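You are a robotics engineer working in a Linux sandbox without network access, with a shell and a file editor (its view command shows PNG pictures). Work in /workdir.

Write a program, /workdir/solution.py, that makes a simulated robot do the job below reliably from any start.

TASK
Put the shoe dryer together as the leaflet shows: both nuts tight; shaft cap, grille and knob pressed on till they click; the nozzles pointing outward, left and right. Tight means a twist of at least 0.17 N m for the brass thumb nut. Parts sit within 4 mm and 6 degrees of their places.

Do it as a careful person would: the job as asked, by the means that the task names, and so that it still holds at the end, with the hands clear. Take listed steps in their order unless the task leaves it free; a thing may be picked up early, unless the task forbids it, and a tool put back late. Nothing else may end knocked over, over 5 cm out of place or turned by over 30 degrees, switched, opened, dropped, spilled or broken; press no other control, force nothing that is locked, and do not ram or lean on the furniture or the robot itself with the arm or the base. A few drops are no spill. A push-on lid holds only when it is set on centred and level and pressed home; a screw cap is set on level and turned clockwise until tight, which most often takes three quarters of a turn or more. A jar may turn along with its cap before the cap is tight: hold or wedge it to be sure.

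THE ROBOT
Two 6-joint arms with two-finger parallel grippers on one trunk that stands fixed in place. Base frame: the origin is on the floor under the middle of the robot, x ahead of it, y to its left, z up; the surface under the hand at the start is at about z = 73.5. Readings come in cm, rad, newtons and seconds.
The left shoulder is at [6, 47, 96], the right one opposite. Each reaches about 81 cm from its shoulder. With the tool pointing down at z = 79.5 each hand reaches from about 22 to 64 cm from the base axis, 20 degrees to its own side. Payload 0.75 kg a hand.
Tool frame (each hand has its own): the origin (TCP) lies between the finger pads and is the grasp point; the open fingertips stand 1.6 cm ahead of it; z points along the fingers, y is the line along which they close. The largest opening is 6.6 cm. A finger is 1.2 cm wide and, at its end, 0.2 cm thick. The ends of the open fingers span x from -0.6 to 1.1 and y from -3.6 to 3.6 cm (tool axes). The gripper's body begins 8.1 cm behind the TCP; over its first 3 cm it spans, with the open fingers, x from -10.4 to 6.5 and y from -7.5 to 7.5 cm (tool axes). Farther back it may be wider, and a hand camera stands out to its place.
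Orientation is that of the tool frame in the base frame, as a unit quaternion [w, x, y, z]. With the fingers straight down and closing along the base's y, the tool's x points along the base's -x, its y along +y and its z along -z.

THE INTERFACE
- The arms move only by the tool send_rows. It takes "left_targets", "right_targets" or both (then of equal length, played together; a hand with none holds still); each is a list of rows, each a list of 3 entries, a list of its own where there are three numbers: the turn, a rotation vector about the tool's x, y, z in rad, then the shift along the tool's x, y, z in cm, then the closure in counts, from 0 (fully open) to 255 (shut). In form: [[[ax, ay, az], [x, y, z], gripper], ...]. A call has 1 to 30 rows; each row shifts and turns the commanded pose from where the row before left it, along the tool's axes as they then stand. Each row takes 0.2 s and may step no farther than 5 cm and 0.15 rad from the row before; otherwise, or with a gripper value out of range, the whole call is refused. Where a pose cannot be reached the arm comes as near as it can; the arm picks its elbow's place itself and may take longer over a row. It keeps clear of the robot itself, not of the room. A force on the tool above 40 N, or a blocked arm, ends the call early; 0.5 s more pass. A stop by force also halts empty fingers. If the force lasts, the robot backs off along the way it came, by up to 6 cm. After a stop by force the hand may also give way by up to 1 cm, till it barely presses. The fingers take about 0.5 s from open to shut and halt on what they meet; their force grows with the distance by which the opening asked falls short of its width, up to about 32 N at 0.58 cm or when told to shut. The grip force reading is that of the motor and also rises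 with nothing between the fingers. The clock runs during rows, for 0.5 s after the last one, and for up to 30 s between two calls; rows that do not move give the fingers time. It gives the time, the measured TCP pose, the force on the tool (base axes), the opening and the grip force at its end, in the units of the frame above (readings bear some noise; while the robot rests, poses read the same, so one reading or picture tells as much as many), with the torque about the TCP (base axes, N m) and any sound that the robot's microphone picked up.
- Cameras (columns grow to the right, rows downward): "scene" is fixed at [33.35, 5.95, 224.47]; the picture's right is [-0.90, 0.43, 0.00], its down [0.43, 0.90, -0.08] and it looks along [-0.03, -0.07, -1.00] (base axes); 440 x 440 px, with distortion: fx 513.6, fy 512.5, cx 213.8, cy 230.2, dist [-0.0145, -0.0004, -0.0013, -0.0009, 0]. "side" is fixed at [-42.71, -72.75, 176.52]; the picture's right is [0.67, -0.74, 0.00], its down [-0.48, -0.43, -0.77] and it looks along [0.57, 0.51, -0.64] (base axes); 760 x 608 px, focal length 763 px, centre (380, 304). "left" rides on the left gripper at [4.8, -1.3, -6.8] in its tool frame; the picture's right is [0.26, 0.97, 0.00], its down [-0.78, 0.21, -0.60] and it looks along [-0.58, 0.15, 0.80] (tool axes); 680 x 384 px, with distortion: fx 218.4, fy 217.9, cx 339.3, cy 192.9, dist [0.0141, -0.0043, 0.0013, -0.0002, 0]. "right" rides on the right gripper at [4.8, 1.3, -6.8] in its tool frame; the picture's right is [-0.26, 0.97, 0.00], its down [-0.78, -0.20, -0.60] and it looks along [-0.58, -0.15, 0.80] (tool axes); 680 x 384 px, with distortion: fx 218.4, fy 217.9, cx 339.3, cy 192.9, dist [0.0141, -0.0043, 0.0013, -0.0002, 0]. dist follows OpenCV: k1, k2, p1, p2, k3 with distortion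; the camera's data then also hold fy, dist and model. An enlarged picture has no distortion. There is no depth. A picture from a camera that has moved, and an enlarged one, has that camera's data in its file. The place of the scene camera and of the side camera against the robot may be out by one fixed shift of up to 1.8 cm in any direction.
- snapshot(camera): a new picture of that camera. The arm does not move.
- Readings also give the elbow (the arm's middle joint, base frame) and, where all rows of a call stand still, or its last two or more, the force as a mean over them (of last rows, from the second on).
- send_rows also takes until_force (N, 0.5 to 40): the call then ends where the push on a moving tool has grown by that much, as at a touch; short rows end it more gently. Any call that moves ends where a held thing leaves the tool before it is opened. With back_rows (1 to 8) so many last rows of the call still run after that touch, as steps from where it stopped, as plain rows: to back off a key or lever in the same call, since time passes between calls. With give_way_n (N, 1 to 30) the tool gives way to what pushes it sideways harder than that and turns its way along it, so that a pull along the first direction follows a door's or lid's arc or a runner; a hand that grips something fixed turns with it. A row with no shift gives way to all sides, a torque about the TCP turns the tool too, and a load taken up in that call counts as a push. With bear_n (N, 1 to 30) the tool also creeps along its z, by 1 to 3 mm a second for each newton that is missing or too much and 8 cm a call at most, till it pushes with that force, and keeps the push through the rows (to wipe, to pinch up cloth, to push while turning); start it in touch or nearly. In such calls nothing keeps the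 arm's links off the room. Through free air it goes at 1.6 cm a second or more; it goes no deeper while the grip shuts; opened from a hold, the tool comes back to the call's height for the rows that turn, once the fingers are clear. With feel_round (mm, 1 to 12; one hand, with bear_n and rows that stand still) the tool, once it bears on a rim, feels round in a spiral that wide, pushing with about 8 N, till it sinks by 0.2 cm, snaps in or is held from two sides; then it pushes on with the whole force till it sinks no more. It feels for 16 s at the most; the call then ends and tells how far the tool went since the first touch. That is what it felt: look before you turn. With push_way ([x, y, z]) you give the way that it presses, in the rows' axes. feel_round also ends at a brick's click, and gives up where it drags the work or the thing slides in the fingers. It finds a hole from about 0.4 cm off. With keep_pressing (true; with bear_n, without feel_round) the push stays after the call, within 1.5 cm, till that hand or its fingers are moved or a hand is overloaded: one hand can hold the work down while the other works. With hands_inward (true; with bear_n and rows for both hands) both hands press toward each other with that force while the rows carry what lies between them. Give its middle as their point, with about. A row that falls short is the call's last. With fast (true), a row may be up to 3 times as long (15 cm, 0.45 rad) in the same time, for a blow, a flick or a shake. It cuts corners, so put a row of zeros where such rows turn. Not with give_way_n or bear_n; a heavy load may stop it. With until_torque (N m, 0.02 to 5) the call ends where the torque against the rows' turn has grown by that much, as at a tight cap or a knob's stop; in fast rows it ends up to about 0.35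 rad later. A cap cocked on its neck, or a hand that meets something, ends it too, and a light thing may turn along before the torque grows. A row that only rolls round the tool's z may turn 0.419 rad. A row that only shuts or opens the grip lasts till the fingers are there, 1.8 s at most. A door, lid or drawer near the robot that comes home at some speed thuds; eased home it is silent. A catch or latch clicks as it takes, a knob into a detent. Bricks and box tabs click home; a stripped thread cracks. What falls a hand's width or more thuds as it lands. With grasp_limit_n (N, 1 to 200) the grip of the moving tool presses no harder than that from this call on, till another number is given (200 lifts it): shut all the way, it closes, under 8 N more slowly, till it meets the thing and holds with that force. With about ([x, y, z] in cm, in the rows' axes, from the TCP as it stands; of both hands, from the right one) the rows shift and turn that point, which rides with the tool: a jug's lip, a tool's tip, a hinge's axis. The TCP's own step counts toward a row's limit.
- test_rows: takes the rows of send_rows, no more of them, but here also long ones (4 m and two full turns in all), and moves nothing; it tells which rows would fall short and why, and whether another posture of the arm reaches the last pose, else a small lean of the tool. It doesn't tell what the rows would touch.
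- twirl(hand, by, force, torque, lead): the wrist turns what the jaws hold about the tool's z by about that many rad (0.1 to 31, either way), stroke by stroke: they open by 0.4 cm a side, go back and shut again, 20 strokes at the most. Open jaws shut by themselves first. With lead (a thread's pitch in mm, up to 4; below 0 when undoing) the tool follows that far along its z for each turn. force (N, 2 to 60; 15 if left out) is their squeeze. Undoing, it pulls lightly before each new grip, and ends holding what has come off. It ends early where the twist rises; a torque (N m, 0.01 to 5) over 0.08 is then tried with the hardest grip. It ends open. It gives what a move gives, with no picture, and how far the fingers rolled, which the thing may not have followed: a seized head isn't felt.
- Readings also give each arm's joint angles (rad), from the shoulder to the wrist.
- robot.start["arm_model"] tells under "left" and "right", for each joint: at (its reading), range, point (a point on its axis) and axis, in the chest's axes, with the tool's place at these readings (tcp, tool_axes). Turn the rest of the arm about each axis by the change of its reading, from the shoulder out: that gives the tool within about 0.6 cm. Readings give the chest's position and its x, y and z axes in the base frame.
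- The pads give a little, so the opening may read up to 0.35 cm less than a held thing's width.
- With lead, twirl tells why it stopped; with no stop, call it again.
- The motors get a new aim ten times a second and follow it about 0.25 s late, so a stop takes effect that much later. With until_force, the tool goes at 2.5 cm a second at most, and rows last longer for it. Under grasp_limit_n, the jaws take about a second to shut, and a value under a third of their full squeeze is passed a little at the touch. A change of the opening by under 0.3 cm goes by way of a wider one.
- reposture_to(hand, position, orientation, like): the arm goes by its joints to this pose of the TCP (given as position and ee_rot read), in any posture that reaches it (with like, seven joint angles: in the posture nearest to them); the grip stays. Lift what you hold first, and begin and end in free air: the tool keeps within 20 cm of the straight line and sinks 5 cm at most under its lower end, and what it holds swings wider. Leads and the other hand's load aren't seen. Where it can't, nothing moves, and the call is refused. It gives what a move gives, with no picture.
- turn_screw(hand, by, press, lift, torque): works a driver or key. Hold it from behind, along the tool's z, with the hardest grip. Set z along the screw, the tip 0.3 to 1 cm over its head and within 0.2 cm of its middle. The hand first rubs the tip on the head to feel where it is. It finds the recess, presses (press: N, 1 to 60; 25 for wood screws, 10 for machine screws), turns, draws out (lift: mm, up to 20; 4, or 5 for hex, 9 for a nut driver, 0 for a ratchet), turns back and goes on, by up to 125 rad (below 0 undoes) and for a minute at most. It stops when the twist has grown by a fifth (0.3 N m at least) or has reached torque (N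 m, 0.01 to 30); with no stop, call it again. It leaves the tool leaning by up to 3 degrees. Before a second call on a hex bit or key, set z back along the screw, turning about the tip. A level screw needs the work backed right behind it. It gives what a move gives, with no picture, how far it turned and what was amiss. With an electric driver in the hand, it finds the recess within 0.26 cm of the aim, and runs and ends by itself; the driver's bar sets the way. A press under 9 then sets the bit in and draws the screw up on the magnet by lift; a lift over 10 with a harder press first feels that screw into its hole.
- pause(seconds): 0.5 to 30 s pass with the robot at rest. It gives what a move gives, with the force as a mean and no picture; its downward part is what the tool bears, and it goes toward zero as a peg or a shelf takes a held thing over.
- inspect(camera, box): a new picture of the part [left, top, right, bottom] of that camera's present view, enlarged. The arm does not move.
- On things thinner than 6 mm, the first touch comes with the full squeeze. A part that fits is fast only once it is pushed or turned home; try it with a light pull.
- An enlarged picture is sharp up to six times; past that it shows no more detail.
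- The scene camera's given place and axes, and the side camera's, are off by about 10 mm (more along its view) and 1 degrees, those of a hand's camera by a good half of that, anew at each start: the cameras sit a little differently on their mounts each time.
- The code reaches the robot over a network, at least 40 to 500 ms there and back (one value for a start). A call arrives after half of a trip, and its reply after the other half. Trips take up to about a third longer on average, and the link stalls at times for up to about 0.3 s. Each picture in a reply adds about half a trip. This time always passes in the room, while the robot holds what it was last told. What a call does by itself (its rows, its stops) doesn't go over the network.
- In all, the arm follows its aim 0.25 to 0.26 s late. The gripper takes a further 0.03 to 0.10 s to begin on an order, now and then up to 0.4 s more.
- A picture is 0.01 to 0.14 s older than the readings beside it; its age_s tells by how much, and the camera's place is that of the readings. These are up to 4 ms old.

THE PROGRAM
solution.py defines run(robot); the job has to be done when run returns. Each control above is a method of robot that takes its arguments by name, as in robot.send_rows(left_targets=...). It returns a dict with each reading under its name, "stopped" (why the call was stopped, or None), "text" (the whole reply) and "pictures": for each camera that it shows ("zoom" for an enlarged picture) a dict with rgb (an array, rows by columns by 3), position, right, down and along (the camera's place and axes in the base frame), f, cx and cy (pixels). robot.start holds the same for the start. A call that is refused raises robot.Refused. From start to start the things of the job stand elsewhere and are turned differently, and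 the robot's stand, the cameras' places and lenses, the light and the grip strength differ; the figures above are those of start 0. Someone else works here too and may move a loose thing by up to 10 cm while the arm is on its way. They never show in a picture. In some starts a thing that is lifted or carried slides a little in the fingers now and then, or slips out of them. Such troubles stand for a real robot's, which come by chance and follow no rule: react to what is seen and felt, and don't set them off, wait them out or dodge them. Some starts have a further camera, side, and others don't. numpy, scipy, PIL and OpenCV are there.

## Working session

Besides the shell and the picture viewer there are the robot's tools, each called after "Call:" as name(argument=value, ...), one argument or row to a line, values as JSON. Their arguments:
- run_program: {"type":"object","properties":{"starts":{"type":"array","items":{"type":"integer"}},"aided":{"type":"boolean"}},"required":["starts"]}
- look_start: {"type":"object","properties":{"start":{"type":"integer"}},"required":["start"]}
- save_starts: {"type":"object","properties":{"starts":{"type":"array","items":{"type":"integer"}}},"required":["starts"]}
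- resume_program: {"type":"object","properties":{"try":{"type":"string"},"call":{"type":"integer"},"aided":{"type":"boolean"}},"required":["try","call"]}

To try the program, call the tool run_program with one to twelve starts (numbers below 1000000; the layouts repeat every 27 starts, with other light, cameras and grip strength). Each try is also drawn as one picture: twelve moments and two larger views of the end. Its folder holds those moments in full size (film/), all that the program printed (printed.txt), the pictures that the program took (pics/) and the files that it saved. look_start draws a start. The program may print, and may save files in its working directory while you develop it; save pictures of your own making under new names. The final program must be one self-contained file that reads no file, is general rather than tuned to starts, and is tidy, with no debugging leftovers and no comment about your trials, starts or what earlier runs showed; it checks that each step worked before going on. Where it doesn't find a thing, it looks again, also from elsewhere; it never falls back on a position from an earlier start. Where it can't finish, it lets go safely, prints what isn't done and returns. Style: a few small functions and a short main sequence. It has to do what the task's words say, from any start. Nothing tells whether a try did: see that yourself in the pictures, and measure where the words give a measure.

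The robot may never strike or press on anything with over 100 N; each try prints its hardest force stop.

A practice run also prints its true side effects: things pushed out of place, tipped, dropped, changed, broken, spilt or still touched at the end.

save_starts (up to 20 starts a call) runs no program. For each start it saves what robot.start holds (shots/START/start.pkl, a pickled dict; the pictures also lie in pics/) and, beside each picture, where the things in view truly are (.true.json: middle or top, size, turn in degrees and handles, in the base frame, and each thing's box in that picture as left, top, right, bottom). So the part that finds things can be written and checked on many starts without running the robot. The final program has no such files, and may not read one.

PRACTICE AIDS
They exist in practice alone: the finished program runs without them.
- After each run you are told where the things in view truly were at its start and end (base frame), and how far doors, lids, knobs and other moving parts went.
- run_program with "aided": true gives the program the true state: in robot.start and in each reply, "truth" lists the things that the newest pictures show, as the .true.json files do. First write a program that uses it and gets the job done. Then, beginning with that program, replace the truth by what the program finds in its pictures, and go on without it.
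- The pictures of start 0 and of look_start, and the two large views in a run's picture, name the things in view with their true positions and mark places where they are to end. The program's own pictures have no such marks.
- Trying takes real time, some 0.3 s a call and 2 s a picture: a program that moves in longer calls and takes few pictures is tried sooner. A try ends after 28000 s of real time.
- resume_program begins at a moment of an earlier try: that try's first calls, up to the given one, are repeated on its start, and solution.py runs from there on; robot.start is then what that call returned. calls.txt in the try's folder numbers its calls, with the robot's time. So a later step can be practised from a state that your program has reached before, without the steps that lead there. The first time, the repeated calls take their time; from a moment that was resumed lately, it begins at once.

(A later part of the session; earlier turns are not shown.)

```bash
cd /workdir && cat src/g_plan.py src/h_bench.py
```

```text
# ---------------------------------------------------------------- planning grips

Grip = collections.namedtuple("Grip", "width heights depth floor aside", defaults=[0.38])
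GRIPS = {  # what is pinched: its width, the heights to pinch at, how far out on the pads, the tips' lowest height
    "fan": Grip(5.4, [1.0], 0.9, 0.2),
    "cap": Grip(1.4, [0.75], 1.15, 0.25),
    "filter": Grip(0.8, [4.1], 0.8, 3.0),
    "pot": Grip(4.0, [2.9], 0.6, 1.5),
    "lid": Grip(5.1, [0.2], 1.45, 0.0),
    "nut": Grip(2.38, [1.1], 0.85, 0.25, 0.3),
    "grille": Grip(5.6, [0.75], 1.25, 0.38),
    "knob": Grip(2.4, [0.8], 1.1, 0.25),
    "long tube": Grip(3.4, [10.3, 8.0, 5.0, 11.6], 0.6, 1.0),
    "short tube": Grip(3.4, [4.6, 2.6, 5.6], 0.6, 0.8),
    "nozzle": Grip(3.44, [1.6, 2.5], 0.7, 0.25),
}
SPOUT = (1.9, 0, 5.6)
WALL = Grip(0.4, [5.0], 0.6, 3.0)
ROUND = ("fan", "cap", "pot", "nut", "grille", "knob", "long tube", "short tube")
TIPPY = {"filter": 15, "nozzle": 3}
SNAPPING = ("cap", "grille", "knob")
DOWNWARD = about_y(math.pi)


class Thing:
    """A thing on the bench; slot is where it has been fitted, fast whether it clicked or is tight."""

    def __init__(self, kind, T):
        self.kind, self.shape, self.T, self.slot, self.fast = kind, SHAPES[kind], T, None, False

    def hulls(self, T=None):
        return [hull.moved(self.T if T is None else T) for hull in self.shape.hulls]

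    def middle(self):
        return carry(self.T, self.shape.middle)


class Terrain:
    """A height map of the bench, widened by growing margins, and tool poses that led to trouble."""

    CELL, LOW, SIZE = 0.2, np.array([-4, -95]), np.array([520, 950])
    MARGINS = (0, 0.2, 0.4, 0.8, 1.2, 1.8, 2.6, 3.6)

    def __init__(self, ground, hulls, failed=()):
        top, self.failed = ground.copy(), failed
        for hull in hulls:
            (i0, j0), (i1, j1) = self.cells(hull.corners.min(0)), self.cells(hull.corners.max(0)) + 1
            xy = self.LOW + self.CELL * (np.stack(np.mgrid[i0:i1, j0:j1], -1) + 0.5)
            planes = hull.planes[hull.planes[:, 2] > 0.05]
            roof = (-(xy @ planes[:, :2].T + planes[:, 3] - 0.1 * norm(planes[:, :2], axis=1)) / planes[:, 2]).min(-1)
            covered = np.zeros(roof.shape, np.uint8)
            cv2.fillConvexPoly(covered, cv2.convexHull((self.cells(hull.corners) - (i0, j0))[:, ::-1].astype(np.int32)), 1)
            np.maximum(top[i0:i1, j0:j1], np.minimum(roof, hull.corners[:, 2].max()) * covered, out=top[i0:i1, j0:j1])
        self.levels = [top]
        for k in range(1, round(self.MARGINS[-1] / self.CELL) + 1):
            top = cv2.dilate(top, cv2.getStructuringElement(cv2.MORPH_CROSS if k % 2 else cv2.MORPH_RECT, (3, 3)))
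            if round(k * self.CELL, 1) in self.MARGINS:
                self.levels.append(top)

    @classmethod
    def cells(cls, points):
        return np.clip(((points[..., :2] - cls.LOW) / cls.CELL).astype(int), 0, cls.SIZE - 1)

    def clearance(self, points):
        """The level room round each set of points; below zero where one lies in something."""
        index, z = self.cells(points) @ (self.SIZE[1], 1), points[..., 2]
        room = np.full(points.shape[:-2], -1.0)
        for margin, level in zip(self.MARGINS, self.levels):
            room[(z > level.take(index)).all(-1)] = margin
        return room


def carry_all(poses, points):
    return points @ np.swapaxes(poses[..., :3, :3], -1, -2) + poses[..., None, :3, 3]


def opening(kind, slack=None):
    return min(OPEN, GRIPS[kind].width + (slack or (0.7 if kind == "filter" else 1.1)))


def pinch(grip, place, yaw, lean):
    """The tool's pose whose pads meet at place, leaning about the line along which they close."""
    T = pose(place, about_z(yaw) @ about_y(lean) @ DOWNWARD) @ pose((-grip.aside, 0, -grip.depth))
    return shifted(T, UP * max(0, grip.floor - carry(T, hand_points(grip.width)[:12])[:, 2].min()))


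@functools.cache
def grips_of(kind):
    """Tool poses in the thing's frame: one row for each way to hold it, one column for each
    turn of the thing that makes no difference."""
    grip, shape = GRIPS[kind], SHAPES[kind]
    leans = np.array([0, 7, 15, 22, 30, 37, 44, 50, 57, 65, 75, 90]) * DEG
    places, yaws, turns = [(0, 0, z) for z in grip.heights], [0], range(0, 360, 12)
    if kind == "nozzle":
        yaws, turns = np.arange(0, 360, 15) * DEG, [0]
    elif kind == "filter":
        turns = [0, 180]
    elif kind == "lid":
        places, yaws, turns = [(0, k * 4.93, grip.heights[0]) for k in (-1, 1)], [0, math.pi], [0]
    stances = list(itertools.product(places, yaws)) + [(SPOUT, yaw) for yaw in (0, math.pi) if kind == "nozzle"]
    grips = [pinch(grip, place, yaw, lean) for place, yaw in stances for lean in np.r_[leans, -leans[1:]]]
    skin = np.r_[hand_points(opening(kind, 1.8))[:48], hand_points(grip.width + 0.3)[48:]]
    if kind != "lid":
        grips = [G for G in grips if min(hull.gap(carry(G, skin)).min() for hull in shape.hulls) > 0.15]
    return np.array([[flat(0, 0, 0, a * DEG) @ G for a in turns] for G in grips])


def rests_of(kind, upright):
    """Attitudes in which a thing can be set down."""
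    turns = [flat(0, 0, 0, a * DEG) for a in (range(0, 360, 45) if kind in ("nozzle", "filter", "lid") else [0])]
    downs = FALLEN[kind][:2] if kind == "nozzle" and not upright else []
    return turns + [T @ pose(axes=between(np.array(down), -UP)) for T in turns for down in downs]


def backed(T, distance):
    return T @ pose((0, 0, -distance))


def crowding(tools, terrain, width):
    """A cost for the hand's nearness to things; infinite where it is blocked, or its way out is."""
    skin = hand_points(width)
    points = carry_all(tools, np.r_[skin, skin[skin[:, 2] < -14][::2] - (0, 0, 6)])
    points[..., 24:, 2] -= 0.4
    room = terrain.clearance(points)
    return np.where(room < 0.2, np.inf, 1.5 / (room + 0.1).clip(0.1))


def efforts(chain, tools, terrain, width):
    """What it costs to go to these tool poses; infinite where they are out of reach or blocked."""
    cost = chain.strain(tools) + 2.5 * (1 + tools[..., 2, 2]).clip(0) ** 0.5
    some = np.isfinite(cost)
    near = tools[some]
    cost[some] += 0.4 * (chain.strain(near + pose(3 * UP) - np.eye(4)).clip(0, 9) + chain.strain(backed(near, 5)).clip(0, 9))
    if terrain is not None:
        cost[some] += np.where(terrain.clearance(chain.forearm(near)) < 2.6, np.inf, crowding(near, terrain, width))
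        for T in terrain.failed:
            unlike = ((near - T) ** 2)[:, :3, :3].sum((1, 2))
            cost[some] += 3 * np.exp(-unlike / 0.3) * (norm((near - T)[:, :3, 3], axis=1) < 7)
    return cost


def best_turns(chain, kind, T, terrain, extra=0):
    """For each grip of a thing at T: its least cost and the tool's pose for that."""
    grips = grips_of(kind)
    tools = T @ grips
    cost = efforts(chain, tools, terrain, opening(kind)) + extra + 3 * (kind == "nozzle") * (grips[..., 2, 3] > 4.5)
    return cost.min(1), tools[np.arange(len(tools)), cost.argmin(1)]


# ---------------------------------------------------------------- planning moves

Slot = collections.namedtuple("Slot", "kind place rim")
SLOTS = {  # each part's place on the housing, and the height at which it first meets its seat
    "fan": [Slot("fan", flat(0, 0, 1.8), 4.75)],
    "cap": [Slot("cap", flat(0, 0, 4.0), 4.75)],
    "filter": [Slot("filter", flat(x, y, 0.4, math.pi / 2), 3.4) for x, y in GUIDES],
    "pot": [Slot("pot", flat(x, y, 0.55), 1.5) for x, y in RINGS],
    "lid": [Slot("lid", flat(0, 0, RIM), 7.85)],
    "nut": [Slot("nut", flat(x, y, DECK), 7.85) for x, y in STUDS],
    "grille": [Slot("grille", flat(0, 0, DECK - 0.28), DECK)],
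    "knob": [Slot("knob", flat(*TIMER, DECK), 7.3)],
    "tube": [Slot("long tube" if y > 0 else "short tube", flat(x, y, DECK), 8.6) for x, y in SPIGOTS],
    "nozzle": [Slot("nozzle", flat(x, y, z - 2.3, math.pi * (x < 0)), z)
               for x, y in SPIGOTS for z in [DECK + (14.2 if y > 0 else 8.2)]],
}
ALL_SLOTS = [slot for slots in SLOTS.values() for slot in slots]
Move = collections.namedtuple("Move", "cost thing side pick goal slot")
NO_MOVE = Move(np.inf, None, None, None, None, None)


def cheapest(moves):
    return min(moves, key=lambda move: move.cost, default=NO_MOVE)


def box_gaps(T, points):
    """How far the points lie outside the footprint of a housing at T."""
    local = abs((points - T[..., None, :2, 3]) @ T[..., :2, :2]) - (13.5, 7.5)
    return norm(np.maximum(local, 0), axis=-1) + np.minimum(local.max(-1), 0)


class Bench:
    """What stands where, and how it can be moved."""

    def __init__(self, chains):
        self.chains, self.things, self.reserved, self.failed, self.ghosts = chains, [], [], [], []
        self.ground, self.table = np.full(Terrain.SIZE, TABLE - 0.1, np.float32), np.zeros(Terrain.SIZE, bool)
        self.grid = table_grid(Terrain.CELL, *[(a + 0.1, a + Terrain.CELL * n) for a, n in zip(Terrain.LOW, Terrain.SIZE)])

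    def all(self, kind):
        return [thing for thing in self.things if thing.kind == kind]

    def loose(self, kind=None):
        return [t for t in self.things if t.kind in GRIPS and t.slot is None and kind in (None, t.kind)]

    def missing(self, kind):
        return KINDS[kind].count - len(self.all(kind))

    @property
    def housing(self):
        return self.all("housing")[0]

    def fitted(self, slot):
        return next((thing for thing in self.things if thing.slot is slot), None)

    def on_housing(self, thing):
        return box_gaps(self.housing.T, thing.middle()[None, :2])[0] < 0.5

    def furnish(self):
        """Add the filters' stand, and lift what stands on the rack."""
        filters = self.all("filter")
        if len(filters) == 2 and not self.all("stand") and norm(filters[0].middle() - filters[1].middle()) < 6:
            x, y, _ = (filters[0].middle() + filters[1].middle()) / 2
            self.things.append(Thing("stand", flat(x, y, TABLE, yaw_of(filters[0].T))))
        for rack, thing in itertools.product(self.all("rack"), self.loose()):
            if (abs(carry(inv(rack.T), thing.T[:3, 3])) < (12.9, 2.7, 2)).all() and thing.T[2, 2] > 0.98:
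                thing.T[2, 3] = TABLE + 0.8

    def terrain(self, *without):
        hulls = [hull for thing in self.things if thing not in without for hull in thing.hulls()]
        return Terrain(self.ground, PLATFORM.hulls + hulls, self.failed)

    def options(self, kind, T, terrain, extra=0):
        return {side: best_turns(chain, kind, T, terrain, extra) for side, chain in self.chains.items()}

    def seatings(self, kind, goal, terrain, extra=0):
        """Per arm, the cost of seating a part with each grip."""
        leans = np.arccos(-grips_of(kind)[:, 0, 2, 2].clip(-1, 1))
        return {side: cost + leans for side, (cost, _) in self.options(kind, goal, terrain, extra).items()}

    def strokes(self, T, terrain):
        """The best way to spin a nut at T: its cost, the arm, the tool's first pose and the free angle."""
        spins, ways = np.linspace(-2.7, 2.7, 19), [(np.inf, None, None, 0)]
        for (side, chain), lean in itertools.product(self.chains.items(), (0, 3, 6)):
            x, y, _ = T[:3, 3] - chain.shoulder
            axis = pose(T[:3, 3] + 1.1 * UP, about_z(math.atan2(y, x)) @ about_y(-lean * DEG) @ DOWNWARD)
            tools = np.array([axis @ flat(0, 0, -0.95, spin) for spin in spins])
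            cost = efforts(chain, tools, terrain, 3.8)
            for free, run in itertools.groupby(range(len(spins)), lambda k: cost[k] < np.inf):
                run = list(run)
                if free and len(run) > 4:
                    ways.append((cost[run].mean() + lean / 2 + 20 / len(run), side, tools[run[0]], np.ptp(spins[run])))
        return min(ways, key=lambda way: way[0])

    def joined(self, thing, picks, puts, goal, slot=None):
        moves = []
        for side, (cost, tools) in picks.items():
            best = np.argmin(cost + puts[side])
            moves.append(Move(cost[best] + puts[side][best], thing, side, tools[best], goal, slot))
        return cheapest(moves)

    def direct(self, thing, slot, terrain):
        goal = self.housing.T @ slot.place
        return self.joined(thing, self.options(thing.kind, thing.T, terrain),
                           self.seatings(thing.kind, goal, terrain), goal, slot)

    def relay(self, thing, slot, terrain):
        """The best move to a free seat, in any turn, from which the thing can go on to the slot."""
        kind, moves = thing.kind, []
        picks, seats = self.options(kind, thing.T, terrain), self.seatings(kind, self.housing.T @ slot.place, terrain)
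        for other, yaw in itertools.product(ALL_SLOTS, range(0, 360, 45) if kind == "nozzle" else [0]):
            stop = other._replace(place=other.place @ flat(0, 0, 0, yaw * DEG))
            if other.kind == kind and not self.fitted(other) and norm(self.housing.T @ stop.place - thing.T) > 0.6:
                puts = self.seatings(kind, self.housing.T @ stop.place, terrain)
                move = self.joined(thing, picks, puts, self.housing.T @ stop.place, stop)
                moves.append(move._replace(cost=move.cost + min((puts[side] + seats[side]).min() for side in SIDES)))
        return cheapest(moves)

    def free_spots(self, thing, terrain, shun):
        """Roomy places on the table within easy reach, with what speaks against each."""
        bare = (terrain.levels[0] < TABLE) & self.table
        for T in self.reserved:
            bare &= box_gaps(T, self.grid[..., :2]) > 1.5
        room = Terrain.CELL * cv2.distanceTransform(bare.astype(np.uint8), cv2.DIST_L2, 3)[::8, ::8]
        places = self.grid[::8, ::8]
        room = room - norm(thing.shape.corners[:, :2], axis=1).max()
        far = np.min([norm(places - chain.shoulder, axis=2) for chain in self.chains.values()], 0)
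        cost = 6 / room.clip(0.1, 6) + 0.15 * np.maximum(far - 60, 0) + 0.3 * np.maximum(27 - places[..., 0], 0)
        cost[(room < 1.0) | (abs(places[..., 1]) > 54) | (far > 72)] = np.inf
        for place in shun:
            cost += 0.5 * np.maximum(16 - norm(places[..., :2] - place[:2], axis=2), 0)
        while np.isfinite(cost.min()):
            best = np.unravel_index(cost.argmin(), cost.shape)
            yield cost[best], places[best]
            cost[norm(places - places[best], axis=2) < 6] = np.inf

    def detour(self, thing, goals, terrain, shun=()):
        """The best move to a spot on the table from which the thing can go on to one of the goals."""
        kind, moves = thing.kind, []
        picks = self.options(kind, thing.T, terrain)
        if not any(np.isfinite(cost).any() for cost, _ in picks.values()):
            return NO_MOVE
        seats = [self.seatings(kind, goal, terrain) for goal in goals]
        for against, place in itertools.islice(self.free_spots(thing, terrain, shun), 24 if kind != "nozzle" else 9):
            for rest in rests_of(kind, thing.T[2, 2] > 0.9):
                T = resting(kind, shifted(rest, place), 0)
                puts = {side: cost for side, (cost, _) in self.options(kind, T, terrain).items()}
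                move = self.joined(thing, picks, puts, T)
                onward = min((puts[side] + seat[side]).min() for side in SIDES for seat in seats)
                moves.append(move._replace(cost=move.cost + against + min(onward, 30 - 5 * T[2, 2]) + TIPPY.get(kind, 0)))
        return cheapest(moves)

    def parking(self, thing, chain, held):
        """Where a held thing can be set down."""
        terrain = self.terrain(thing)
        spots = [(against, resting(thing.kind, shifted(rest, place), 0))
                 for against, place in itertools.islice(self.free_spots(thing, terrain, ()), 16)
                 for rest in rests_of(thing.kind, False)]
        turns = np.array([flat(0, 0, 0, a * DEG) for a in (range(0, 360, 12) if thing.kind in ROUND else [0])])
        return min(spots, key=lambda s: s[0] + efforts(chain, s[1] @ turns @ inv(held), terrain, opening(thing.kind)).min())[1]

    def goals(self, kind):
        base = self.reserved[-1] if self.reserved else self.housing.T
        return [base @ slot.place for slot in ALL_SLOTS if slot.kind == kind]

    def blocker(self, thing, goal, spared):
        """A loose thing that is in the way of picking this one up, or of seating it."""
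        def possible(without):
            terrain = self.terrain(thing, *without)
            picks = self.options(thing.kind, thing.T, terrain)
            seats = [np.zeros(1)] if goal is None else self.seatings(thing.kind, goal, terrain).values()
            return min(cost.min() for cost, _ in picks.values()) + min(cost.min() for cost in seats) < 22

        ends = [thing.middle()] + ([] if goal is None else [goal[:3, 3]])
        others = sorted((t for t in self.loose() if t not in spared and t.kind not in ("lid", "filter")),
                        key=lambda t: min(norm(t.middle() - end) for end in ends))[:8]
        if possible([]) or not possible(others):
            return None
        return next((t for t in others if possible([t])), None) or next(
            t for k, t in enumerate(others) if possible(others[:k + 1]))

    def aside(self, thing, shun, spared=()):
        """The next move toward getting a thing out of the way."""
        move = self.detour(thing, self.goals(thing.kind), self.terrain(thing), shun)
        other = None if move.cost < np.inf or len(spared) > 3 else self.blocker(thing, None, [thing, *spared])
        return self.aside(other, [thing.middle(), *shun], [thing, *spared]) if other else move

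    def next_move(self, slot, brushed=()):
        """The next move toward filling a slot; if need be, one that brushes other loose parts."""
        goal, things = self.housing.T @ slot.place, self.loose(slot.kind)
        terrains = {thing: self.terrain(thing, *brushed) for thing in things}
        move = cheapest(self.direct(thing, slot, terrains[thing]) for thing in things)
        if move.cost < 16:
            return move
        staged = cheapest(self.relay(thing, slot, terrains[thing]) for thing in things)
        if slot.kind not in TIPPY or staged.cost > 30:
            staged = cheapest([staged] + [self.detour(thing, [goal], terrains[thing]) for thing in things])
        if min(move.cost, staged.cost - 3) < 30:
            return move if move.cost < staged.cost + 3 else staged
        for thing in things:
            other = None if brushed else self.blocker(thing, goal, [thing])
            aside = self.aside(other, [thing.middle(), goal[:3, 3]], [thing]) if other else NO_MOVE
            if aside.cost < np.inf:
                return aside
        near = [t for t in self.loose() if min(norm(t.middle() - thing.middle()) for thing in things) < 9]
        best = cheapest([move, staged])
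        return best if best.cost < np.inf or brushed else self.next_move(slot, near)

    def in_order(self, slots):
        """Those far from the arm that brings the parts first, and of these the low ones."""
        y = sum(thing.T[1, 3] for thing in self.loose(slots[0].kind))
        shoulder = self.chains["left" if y > 0 else "right"].shoulder
        return sorted(slots, key=lambda s: (-norm((self.housing.T @ s.place)[:2, 3] - shoulder[:2]) // 8, s.rim))

    def toil(self, T, picks, cramps):
        """About what the job costs with the housing at T, given the costs of each pick and of each slot's tightness."""
        total = sum(min(self.strokes(T @ slot.place, None)[0], 60) for slot in SLOTS["nut"])
        for slot, cramp in zip(ALL_SLOTS, cramps):
            seats = self.seatings(slot.kind, T @ slot.place, None, cramp)
            direct = [(picks[thing][side][0] + seats[side]).min() for thing in self.loose(slot.kind) for side in SIDES]
            staged = min(seats[side].min() for side in SIDES) + (30 if slot.kind == "lid" else 12)
            total += 0.5 * min(*direct, staged, 100)
        return total

    def tugs(self, T, terrain):
        """The best way to slide the housing to T by the wall that leads."""
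        way = (self.housing.T[:3, :3].T @ (T[:3, 3] - self.housing.T[:3, 3]))[:2]
        walls, moves = np.array([13.3, 7.3]), []
        front = np.argmax(abs(way) / walls)
        along = np.eye(2)[1 - front]
        for aside in (0, -1.3, 1.3, -2.6, 2.6):
            place = np.clip(way * walls[front] / abs(way[front]) + aside * along, 2 * along - walls, walls - 2 * along)
            grips = np.array([pinch(WALL, (*place, WALL.heights[0]), (turns + (1 - front) / 2) * math.pi, lean * DEG)
                              for turns in (0, 1) for lean in range(-50, 51, 10)])
            for side, chain in self.chains.items():
                cost = efforts(chain, self.housing.T @ grips, terrain, 2.2) + efforts(chain, T @ grips, None, 2.2)
                tool = self.housing.T @ grips[cost.argmin()]
                moves.append(Move(cost.min() + 2 * abs(aside), self.housing, side, tool, T, None))
        return cheapest(moves)

    def swept(self, T):
        return [shifted(self.housing.T, k * (T - self.housing.T)[:3, 3]) for k in np.linspace(0, 1, 9)]

    def in_path(self, T, points):
        gaps = box_gaps(np.array(self.swept(T)), points[:, :2]).min(1)
        return gaps[1:].min() < min(gaps[0] - 0.1, 1.5)

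    def best_site(self):
        """Where the housing should stand so that the arms can do every step."""
        start, fixed = self.housing.T, self.terrain(*self.loose(), *self.all("stand"))
        clear = self.terrain(self.housing, *self.loose(), *self.all("stand"))
        picks = {thing: self.options(thing.kind, thing.T, clear) for thing in self.loose()}
        box = Terrain(np.zeros_like(self.ground), self.housing.hulls())
        cramps = [crowding(start @ slot.place @ grips_of(slot.kind), box, opening(slot.kind)) for slot in ALL_SLOTS]
        clutter = self.grid[::3, ::3][((self.ground > TABLE + 1) | ~self.table)[::3, ::3]]
        clutter = clutter[norm(clutter - start[:3, 3], axis=1) < 45]
        outlines = {t: carry(t.T, np.r_[t.shape.corners, t.shape.edges[::2, :3]]) for t in self.things if t is not self.housing}
        sites = []
        for dx, dy in itertools.product(np.arange(-24, 4, 2), np.arange(-18, 24, 2)):
            T = shifted(start, (dx, dy, 0))
            way = [t for t, points in outlines.items() if self.in_path(T, points)]
            if math.hypot(dx, dy) > 3 and all(t.kind in ROUND + ("nozzle",) for t in way) and not self.in_path(T, clutter):
                cost = 1 + 0.05 * math.hypot(dx, dy) + 2.5 * len(way) + 0.3 * self.tugs(T, fixed).cost
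                sites += [(cost + self.toil(T, picks, cramps), T)] if cost < np.inf else []
        sites = sorted(sites, key=lambda site: site[0])[:14] + [(self.toil(start, picks, cramps), start)]
        return min(sites, key=lambda site: site[0] + self.shut_in(site[1]))[1]

    def shut_in(self, T):
        """A penalty for loose things that the closed housing at T would keep from being picked up."""
        hulls = [h for t in self.all("rack") for h in t.hulls()] + [h.moved(T) for h in SHAPES["closed housing"].hulls]
        terrain = Terrain(self.ground, PLATFORM.hulls + hulls)
        near = [t for t in self.loose() if t.kind != "filter" and box_gaps(T, t.middle()[None, :2])[0] < 16
                and not self.in_path(T, carry(t.T, t.shape.corners))]
        costs = [min(cost.min() for cost, _ in self.options(t.kind, t.T, terrain).values()) for t in near]
        return sum(np.clip(cost - 5, 0, 40) for cost in costs)
```

```bash
cd /workdir && cat src/i_cell.py src/k_job.py; cat exp/common.py exp/full.py
```

```text
# ---------------------------------------------------------------- looking round and getting about

def mosaic(robot, name):
    """A fixed camera's view at three times its size, put together from enlarged parts."""
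    height, width = robot.start["pictures"][name]["rgb"].shape[:2]
    w, h = width // 3 + 2, height // 3 + 2
    tiles = [robot.inspect(camera=name, box=[u, v, u + w, v + h])["pictures"]["zoom"]
             for u in (0, (width - w) // 2, width - w) for v in (0, (height - h) // 2, height - h)]
    whole = dict(tiles[0], rgb=np.zeros((3 * height, 3 * width, 3), np.uint8), f=3 * robot.start["pictures"][name]["f"])
    whole["cx"], whole["cy"] = (tiles[0][c] * whole["f"] / tiles[0]["f"] for c in ("cx", "cy"))
    for tile in tiles:
        k = whole["f"] / tile["f"]
        place = np.array([[k, 0, whole["cx"] - k * tile["cx"]], [0, k, whole["cy"] - k * tile["cy"]]])
        cv2.warpAffine(tile["rgb"], place, (3 * width, 3 * height), whole["rgb"], cv2.INTER_LINEAR, cv2.BORDER_TRANSPARENT)
    return whole


def gazes(target, distances):
    """Tool poses that point at a place from above."""
    return np.array([pose(target, about_z(way * DEG) @ about_y(lean * DEG) @ about_z(spin * DEG) @ DOWNWARD) @ pose((0, 0, -far))
                     for far in distances for lean in (0, 15, 30, 45) for way in range(0, 360 if lean else 1, 30)
                     for spin in range(0, 360, 30)])


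class Cell:
    """The robot at its bench."""

    def __init__(self, robot):
        self.robot, self.calibration = robot, Calibration(robot.start)
        self.arms = {side: Arm(robot, side, self.calibration) for side in SIDES}
        self.bench, self.busy, self.edge = Bench(self.calibration.chains), None, None

    def rest_pose(self, arm):
        return pose((24, math.copysign(66, arm.chain.shoulder[1]), 106), DOWNWARD)

    def use(self, side):
        """Hand out one arm, with the other out of its way; with no side, both are."""
        if self.busy not in (None, side):
            self.travel(self.arms[self.busy], self.rest_pose(self.arms[self.busy]))
        self.busy = side
        return self.arms.get(side)

    def rising(self, arm, T, height):
        """Joint angles from T upward, drawn in where the arm's reach ends."""
        path = []
        for rise in np.arange(2, height + 1, 2):
            P = shifted(T, rise * UP)
            wrist = arm.chain.wrist(P)
            most = math.sqrt(max(58.5, norm(arm.chain.wrist(T))) ** 2 - wrist[2] ** 2)
            path.append(arm.joints_for(shifted(P, np.r_[wrist[:2] * min(0, most / norm(wrist[:2]) - 1), 0])))
        return path

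    def travel(self, arm, T):
        """Go to T up, across and down, by the roomiest way."""
        terrain = self.bench.terrain(arm.load)
        points = hand_points(round(arm.width, 1))
        if arm.load:
            points = np.r_[points, carry(arm.held, np.r_[arm.load.shape.corners, arm.load.shape.edges[::6, :3]])]

        def risk(path, spare):
            if not path:
                return 0
            tools = np.array([arm.tool(q) for q in path])
            room = terrain.clearance(carry_all(tools, points) - spare * UP)
            room[terrain.clearance(arm.chain.forearm(tools)) < 2.6] = -1
            return np.where(room < 0, 50, 1 / (room + 0.2) - 0.26).sum() + 0.03 * len(path)

        ups, downs = ([[q] + self.rising(arm, P, h) for h in (0, 4, 8, 12, 18, 24)]
                      for q, P in ((arm.q, arm.tool()), (arm.joints_for(T), T)))
        ups, downs = ([(risk(path[1:], 0), path) for path in paths] for paths in (ups, downs))
        ways = []
        for (up_risk, up), (down_risk, down) in itertools.product(ups, downs):
            across = steps_between(up[-1], down[-1], STRIDE)
            ways.append((up_risk + down_risk + risk(up[-1:] + across, 2.5), up[1:] + across + down[-2::-1]))
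        cost, path = min(ways, key=lambda way: way[0])
        print("  travel", arm.side, T[:3, 3], "risk", round(cost, 1), len(path))  #dbg
        stopped = arm.follow(path)
        if stopped:
            raise Trouble(f"the {arm.side} arm was stopped: {stopped}")

    def screened(self, view, *without):
        """The view, knowing what else stands in it."""
        view.blockers += [hull for thing in self.bench.things if thing not in without for hull in thing.hulls()]
        return view

    def shift_housing(self, T):
        """Take T as the housing's pose; what is fitted goes with it."""
        change = T @ inv(self.bench.housing.T)
        for thing in self.bench.things:
            if thing.slot or thing.kind == "housing":
                thing.T = change @ thing.T

    def landmark(self, view):
        """The shape that the housing shows by now, and the view to see it in."""
        lid = [thing for thing in self.bench.all("lid") if thing.slot]
        return SHAPES["closed housing" if lid else "housing"], self.screened(view, self.bench.housing, *lid)

    def fit_housing(self, view, reaches):
        """The housing's pose in a view, looked for ever farther from where it was."""
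        (shape, view), T, fits = self.landmark(view), self.bench.housing.T, []
        for reach in reaches:
            unsure = doubt(0.3 + reach / 3, 0.5 + reach / 2) if view.eye[2] < 150 else doubt((3, 3, 0.05), (0.1, 0.1, 6))
            fits += [locate(shape, [view], T @ flat(0, 0, 0, yaw * DEG), unsure, reach)
                     for yaw in ([0, -6, 6, -12, 12] if reach > 3 else [0])]
            most = max(fit.count for fit in fits)
            fit = max(fits, key=lambda fit: fit.score * (fit.count > 0.6 * most))
            if fit.score > 0.45:
                break
        print("  housing", round(fit.score, 2), fit.count, offset(fit.T, T)[:3], offset(fit.T, T)[3:] / DEG)  #dbg
        show(view, (shape, fit.T))  #dbg
        return fit

    def sight_housing(self, arm, reaches=(1, 4)):
        """Improve the calibration and the housing's place from the hand camera's view."""
        view = arm.look()
        fit = self.fit_housing(view, reaches)
        if fit.count < 100 or fit.score < 0.2:
            if fit.count > 200 and reaches[0] < 3:
                raise Trouble("the housing is not where it was")
        elif fit.score > 0.32:
            self.calibration.see_housing(arm.side, arm.q, view, fit)
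            self.shift_housing(self.calibration.housing())
            arm.note(arm.reply)
            return True
        return False

    def study_housing(self, side, views, reach):
        """Look at the housing in postures that differ widely."""
        arm, tools = self.use(side), gazes(carry(self.bench.housing.T, (0, 0, 4)), (20, 25))
        cost = efforts(arm.chain, tools + pose(-6 * UP) - np.eye(4), self.bench.terrain(), OPEN) + arm.chain.strain(tools)
        spins = arm.chain.joints(tools)[:, 5]
        cost += 0.5 * abs(spins - arm.q[5])
        for _ in range(views + 3):
            best = cost.argmin()
            self.travel(arm, tools[best])
            cost += 3 * np.exp(-((spins - spins[best]) / 0.9) ** 2)
            if self.sight_housing(arm, [reach]):
                views, reach = views - 1, min(reach, 3)
                if not views:
                    return
        raise Trouble(f"the {side} hand's camera does not find the housing")

    def overview(self):
        """The scene camera's view, with the arms out of it."""
        self.use(None)
        blockers = PLATFORM.hulls + [hull for arm in self.arms.values() for hull in arm.hulls()]
        view = Survey(mosaic(self.robot, "scene"), self.calibration.camera("scene"), blockers)
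        view.edge = self.edge = self.edge or view.table_edge()
        view.ghosts = self.bench.ghosts
        view.dump = dict(rgb=view.rgb, f=view.f, cx=view.centre[0], cy=view.centre[1])  #dbg
        return view

    def calibrate(self):
        """Find the housing, and tune the cameras and both arms on it."""
        for arm in self.arms.values():
            arm.swing(shifted(arm.tool(), 6 * UP))
            arm.swing(self.rest_pose(arm))
            arm.find_fingers()
        view = self.overview()
        T = next(iter(view.take("housing", 1)), None)
        if T is None:
            T = self.search("housing").T
        self.calibration.doubt_housing(0, 0, T)
        view.blockers = []
        self.calibration.see_housing("scene", None, view, refine(SHAPES["housing"], [view], T, T, doubt(1, 1)))
        self.bench.things = [Thing("housing", T)]
        for side in reversed(SIDES):
            self.study_housing(side, 2, 9)

    def take_stock(self):
        """See whether the housing has moved, and find all loose things on the table anew."""
        bench, view = self.bench, self.overview()
        bench.things = [thing for thing in bench.things if thing not in bench.loose() or bench.on_housing(thing)]
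        fit = self.fit_housing(view, (2, 12))
        change = offset(fit.T, bench.housing.T)
        if fit.score > 0.2 and (norm(change[:2]) > 0.8 or abs(change[5]) > 2 * DEG):
            self.calibration.doubt_housing(1.0, 2 * DEG, fit.T)
            self.shift_housing(self.calibration.housing())
        view.claim([hull for thing in bench.things if thing.kind not in ("rack", "stand") for hull in thing.hulls()])
        for kind in list(KINDS)[1:]:
            if bench.missing(kind):
                bench.things += [Thing(kind, T) for T in view.take(kind, bench.missing(kind))]
            if kind == "lid":
                view.claim_backdrop()
        bench.furnish()
        audit(self, view)  #dbg
        view.claim([hull for thing in bench.things for hull in thing.hulls()])
        bench.ground, bench.table = view.clutter(bench.grid)

    def peer(self, place, distances):
        """Bring a hand's camera over a place; tell the arm."""
        tools, terrain = gazes(place, distances) @ pose((distances[0] / 5, 0, 0)), self.bench.terrain()
        costs = {side: efforts(arm.chain, tools + pose(-3 * UP) - np.eye(4), terrain, OPEN) + arm.chain.strain(tools)
                 + 0.5 * (side != self.busy) for side, arm in self.arms.items()}
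        side = min(costs, key=lambda side: costs[side].min())
        if costs[side].min() == np.inf:
            raise Trouble("no hand can get a view of the place")
        arm = self.use(side)
        arm.closure = 0
        self.travel(arm, tools[costs[side].argmin()])
        return arm

    def scan(self, arm, kind, near, level=0.0):
        """Look for one more thing of this kind in the hand camera's view, at a level over the table."""
        view = self.screened(arm.look(kind=Survey), *[t for t in self.bench.things if level and t.kind in ("housing", "lid")])
        view.claim(view.blockers)
        view.edge, view.level, view.ghosts = self.edge, level, self.bench.ghosts
        found = [Thing(kind, T) for T in view.take(kind, 1, near)]
        show(view, *[(t.shape, t.T) for t in found])  #dbg
        self.bench.things += found
        return found

    def search(self, kind):
        """Go over the whole table with the hands' cameras for a thing that the fixed one does not show."""
        for x, y in [(32, 0), (34, 24), (34, 46), (56, 36), (56, 10), (56, -16), (56, -42), (34, -50), (34, -26)]:
            place = np.array([x, y, TABLE])
            for thing in self.scan(self.peer(place, (18, 24, 30)), kind, (place, 24)):
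                return thing
        raise Trouble(f"no {kind} is to be seen")


# ---------------------------------------------------------------- the job

def carry_out(cell, move):
    if move.cost == np.inf:
        raise Trouble("there is no way to get at the part")
    print("MOVE", move.thing.kind, move.side, bool(move.slot), round(move.cost, 1), move.pick[:3, 3], move.pick[:3, 2], move.goal[:3, 3])  #dbg
    if move.slot and move.slot.kind == "lid":
        arm = cell.use(move.side)
        cell.travel(arm, shifted(move.goal @ inv(move.thing.T) @ move.pick, 5 * UP))
        cell.sight_housing(arm)
    arm = pick(cell, move)
    if move.slot:
        mount(cell, arm, move.slot)
    else:
        put_down(cell, arm, move.goal)


def free_hands(cell):
    """Set down whatever is held."""
    for arm in cell.arms.values():
        if arm.load:
            put_down(cell, arm, cell.bench.parking(arm.load, arm.chain, arm.held))
        elif arm.width < 1.5:
            arm.grip(1.8)


def look_for_lost(cell, thing, slot):
    """Look from close by for a thing that was lost over the housing: in its slot, then beside it."""
    bench, place = cell.bench, thing.middle()
    level = FEET + (DECK if bench.fitted(SLOTS["lid"][0]) else RIM if thing.kind == "lid" else 0.55)
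    thing.slot = None
    if slot and slot.kind == thing.kind:
        thing.T = goal_for(cell, slot, thing.T)
        arm = cell.peer(thing.middle(), np.array([6, 9, 13]) + thing.shape.radius)
        if confirm(cell, arm, thing, slot):
            return bench.things.append(thing)
    place[2] = TABLE + level
    cell.scan(cell.peer(place, (14, 18, 24)), thing.kind, (bench.housing.middle(), 15), level)


def recover(cell, lost, slot):
    """After trouble: empty the hands, and find out where everything is."""
    free_hands(cell)
    while lost:
        thing = lost.pop()
        if thing in cell.bench.things:
            cell.bench.things.remove(thing)
        if box_gaps(cell.bench.housing.T, thing.middle()[None, :2])[0] < 2 and thing.T[2, 3] > TABLE + 0.3:
            look_for_lost(cell, thing, slot)
    cell.take_stock()


def persist(cell, step, done, slot=None):
    """Repeat a step till it is done."""
    troubles, lost, shaken = 0, [], False
    for _ in range(20):
        try:
            if shaken:
                recover(cell, lost, slot)
            if done():
                return
            shaken = False
            step()
        except Trouble as trouble:
            print("Trouble:", trouble)
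            troubles, shaken = troubles + 1, True
            lost += [trouble.lost] if trouble.lost else []
            cell.bench.failed += [cell.arms[cell.busy].tool()] if cell.busy else []
            if troubles > 6:
                raise
    raise Trouble("the parts keep being in each other's way")


def bring_in_reach(cell):
    """Clear a way and slide the housing to where the arms can do every step."""
    bench = cell.bench
    for kind in GRIPS:
        for _ in range(bench.missing(kind)):
            cell.search(kind)
    site = bench.best_site()
    bench.reserved = bench.swept(site)
    print("SITE", bench.housing.T[:3, 3], site[:3, 3])  #dbg

    def step():
        way = [thing for thing in bench.loose() if bench.in_path(site, carry(thing.T, thing.shape.corners))]
        carry_out(cell, cheapest(bench.aside(thing, []) for thing in way)) if way else tug(cell, site)

    persist(cell, step, lambda: norm((bench.housing.T - site)[:2, 3]) < 1.5)
    bench.reserved = []


def is_done(bench, slot):
    thing = bench.fitted(slot)
    return thing is not None and (thing.fast or slot.kind != "nut")


def fill(cell, slot):
    def step():
        if cell.bench.fitted(slot):
            return tighten(cell, cell.bench.fitted(slot))
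        if not cell.bench.loose(slot.kind):
            cell.search(slot.kind)
        move = cell.bench.next_move(slot)
        carry_out(cell, move)
        if move.slot is not slot:
            move.thing.slot = None

    persist(cell, step, lambda: is_done(cell.bench, slot), slot)
    print("== done", slot.kind, "call", cell.robot.n, "cpu", round(time.process_time()), "wall", round(time.time() - T0))  #dbg


def review(cell):
    """See from above that no nozzle has been brushed since it was put on; look closer at any that seems so."""
    bench, view = cell.bench, cell.overview()
    housing = cell.fit_housing(view, (2,)).T
    for slot in SLOTS["nozzle"]:
        nozzle, T = bench.fitted(slot), housing @ slot.place
        view.blockers = [hull for thing in bench.things if thing is not nozzle for hull in thing.hulls()]
        fit = locate(nozzle.shape, [view], T, doubt((1, 1, 0.1), (1, 1, 15)), 1.0)
        print("  REVIEW", round(fit.score, 2), offset(fit.T, T) * np.r_[1, 1, 1, [1 / DEG] * 3])  #dbg
        if fit.score < 0.25 or abs(offset(fit.T, T)[5]) > 4 * DEG:
            bench.things.remove(nozzle)
            look_for_lost(cell, nozzle, slot)
            fill(cell, slot)


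def stand_down(cell):
    """Leave the hands empty and clear, as far as that can be done."""
    for step in (free_hands, free_hands, lambda cell: cell.use(None)):
        try:
            step(cell)
        except (Trouble, cell.robot.Refused) as trouble:
            print("Trouble:", trouble)


def run(robot):
    cell = Cell(robot)
    try:
        cell.calibrate()
        cell.take_stock()
        save(cell, "survey")  #dbg
        bring_in_reach(cell)
        for slots in SLOTS.values():
            for slot in cell.bench.in_order(slots):
                fill(cell, slot)
        review(cell)
    except (Trouble, robot.Refused) as trouble:
        print("Stopped:", trouble)
    stand_down(cell)
    undone = [slot.kind for slot in ALL_SLOTS if not is_done(cell.bench, slot)]
    print("Not done: " + ", ".join(undone) if undone else "The shoe dryer is put together.")


import pickle,sys,os
np.set_printoptions(precision=2,suppress=True,linewidth=200)
SHOWN=[0]; CALLS=[0]; TRUTH={}; AUDITS=[0]
NAMES={'dryer housing':'housing','dryer lid':'lid','yellow fan wheel':'fan','red shaft cap':'cap','blue filter':'filter','green charcoal pot':'pot','long air tube':'long tube','short air tube':'short tube','orange nozzle':'nozzle'}
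def audit(cell,view):
    n=cell.robot.n; tr={(t['name'],)+tuple(np.round(t['centre'])):t for k in range(n-9,n+1) for t in TRUTH.get(k,[])}
    for t in tr.values():
        k=NAMES.get(t['name']); c=np.array(t['centre'])
        if k:
            d=min([norm((x.middle()-c)[:2]) for x in cell.bench.all(k)],default=99)
            if d>(1.2 if k!='nozzle' else 1.8 if t.get('tilt',0)<5 else 3.5): print('  AUDIT',k,c,t.get('tilt',0),round(d,1))
    if AUDITS[0]<3: pickle.dump(dict(pic=view.dump,camera=view.camera,truth=list(tr.values()),start={k:v for k,v in cell.robot.start.items() if k!='pictures'}),open('over%d.pkl'%AUDITS[0],'wb'))
    AUDITS[0]+=1; show(view,*[(t.shape,t.T) for t in cell.bench.things])
def show(view,*fits):
    im=(255*(view.rgb[:,:,::-1]/255.)**0.7).astype('u1').copy()
    for shape,T in fits:
        rows=view.visible(shape,T,3000)
        if len(rows):
            _,at,n=view.project(rows,T); d,s=view.nearest_edges(at,n,rows[:,6],3)
            for a,dd,ss in zip(at,d,s): cv2.circle(im,tuple(np.round(a*4).astype(int)),3,(0,255,0) if abs(dd)<1.5 and ss>.25 else (0,0,255),-1,cv2.LINE_AA,2)
    os.makedirs('o',exist_ok=True); cv2.imwrite('o/%03d.jpg'%SHOWN[0],im); print('     [o%03d] c%d'%(SHOWN[0],CALLS[0])); SHOWN[0]+=1
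class Counted:
    def __init__(s,robot,n=0): s.r,s.n,s.start,s.Refused=robot,n,robot.start,robot.Refused
    def __getattr__(s,k):
        f=getattr(s.r,k)
        def g(**kw):
            s.n+=1; CALLS[0]=s.n; r=f(**kw); s.last=r
            for t in r.get('truth',[]): TRUTH.setdefault(s.n,[]).append(t)
            for l in r['text'].splitlines():
                if any(w in l.lower() for w in('sound','click','heard','thud','short','crack')): print('    TEXT',s.n,l[:300])
            return r
        return g
def save(cell,tag):
    b=cell.bench; slots=[s for v in SLOTS.values() for s in v]
    st=dict(n=cell.robot.n,start=cell.robot.start,cal=(cell.calibration.state,cell.calibration.cover),busy=cell.busy,ground=b.ground,table=b.table,
      things=[(t.kind,t.T,[i for i,s in enumerate(slots) if s is t.slot]) for t in b.things],
      stiction={s:a.stiction for s,a in cell.arms.items()},arms={s:(a.lag,a.closure,b.things.index(a.load) if a.load else None,a.held,a.reply) for s,a in cell.arms.items()})
    import gzip; pickle.dump(st,gzip.open(f'st_{tag}.pkl','wb',1)); print('== saved',tag,'call',cell.robot.n,flush=True)
def restore(robot,f):
    import gzip; st=pickle.load(gzip.open(f)); robot=Counted(robot,st['n']); robot.start=st['start']; cell=Cell(robot); b=cell.bench; slots=[s for v in SLOTS.values() for s in v]
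    cell.calibration.state,cell.calibration.cover=st['cal']; cell.busy,b.ground,b.table=st['busy'],st['ground'],st['table']
    for k,T,i in st['things']: b.things.append(Thing(k,T)); b.things[-1].slot=slots[i[0]] if i else None
    for s,(lag,cl,ld,held,reply) in st['arms'].items():
        a=cell.arms[s]; a.lag,a.closure,a.load,a.held=lag,cl,None if ld is None else b.things[ld],held; a.note(reply)
        if 'stiction' in st: a.stiction=st['stiction'][s]
    return cell
def logged(f):
    def run(robot):
        sys.stdout=open('log.txt','w',buffering=1)
        try: f(robot)
        except Exception:
            import traceback; traceback.print_exc(file=sys.stdout)
        finally: sys.stdout.close(); sys.stdout=sys.__stdout__
    return run
def brief(r): return ' | '.join(l for l in r['text'].splitlines() if not any(l.startswith(w) for w in('left_pos','right_pos','left_ee','right_ee','chest','left_joint','right_joint','left_elbow','right_elbow','left_mean','right_mean','left_grasp','right_grasp')))
START=int(os.getcwd().split('start')[-1]) if 'start' in os.getcwd() else -1
import time
T0=time.time(); _run=run
@logged
def run(robot): _run(Counted(robot))
```

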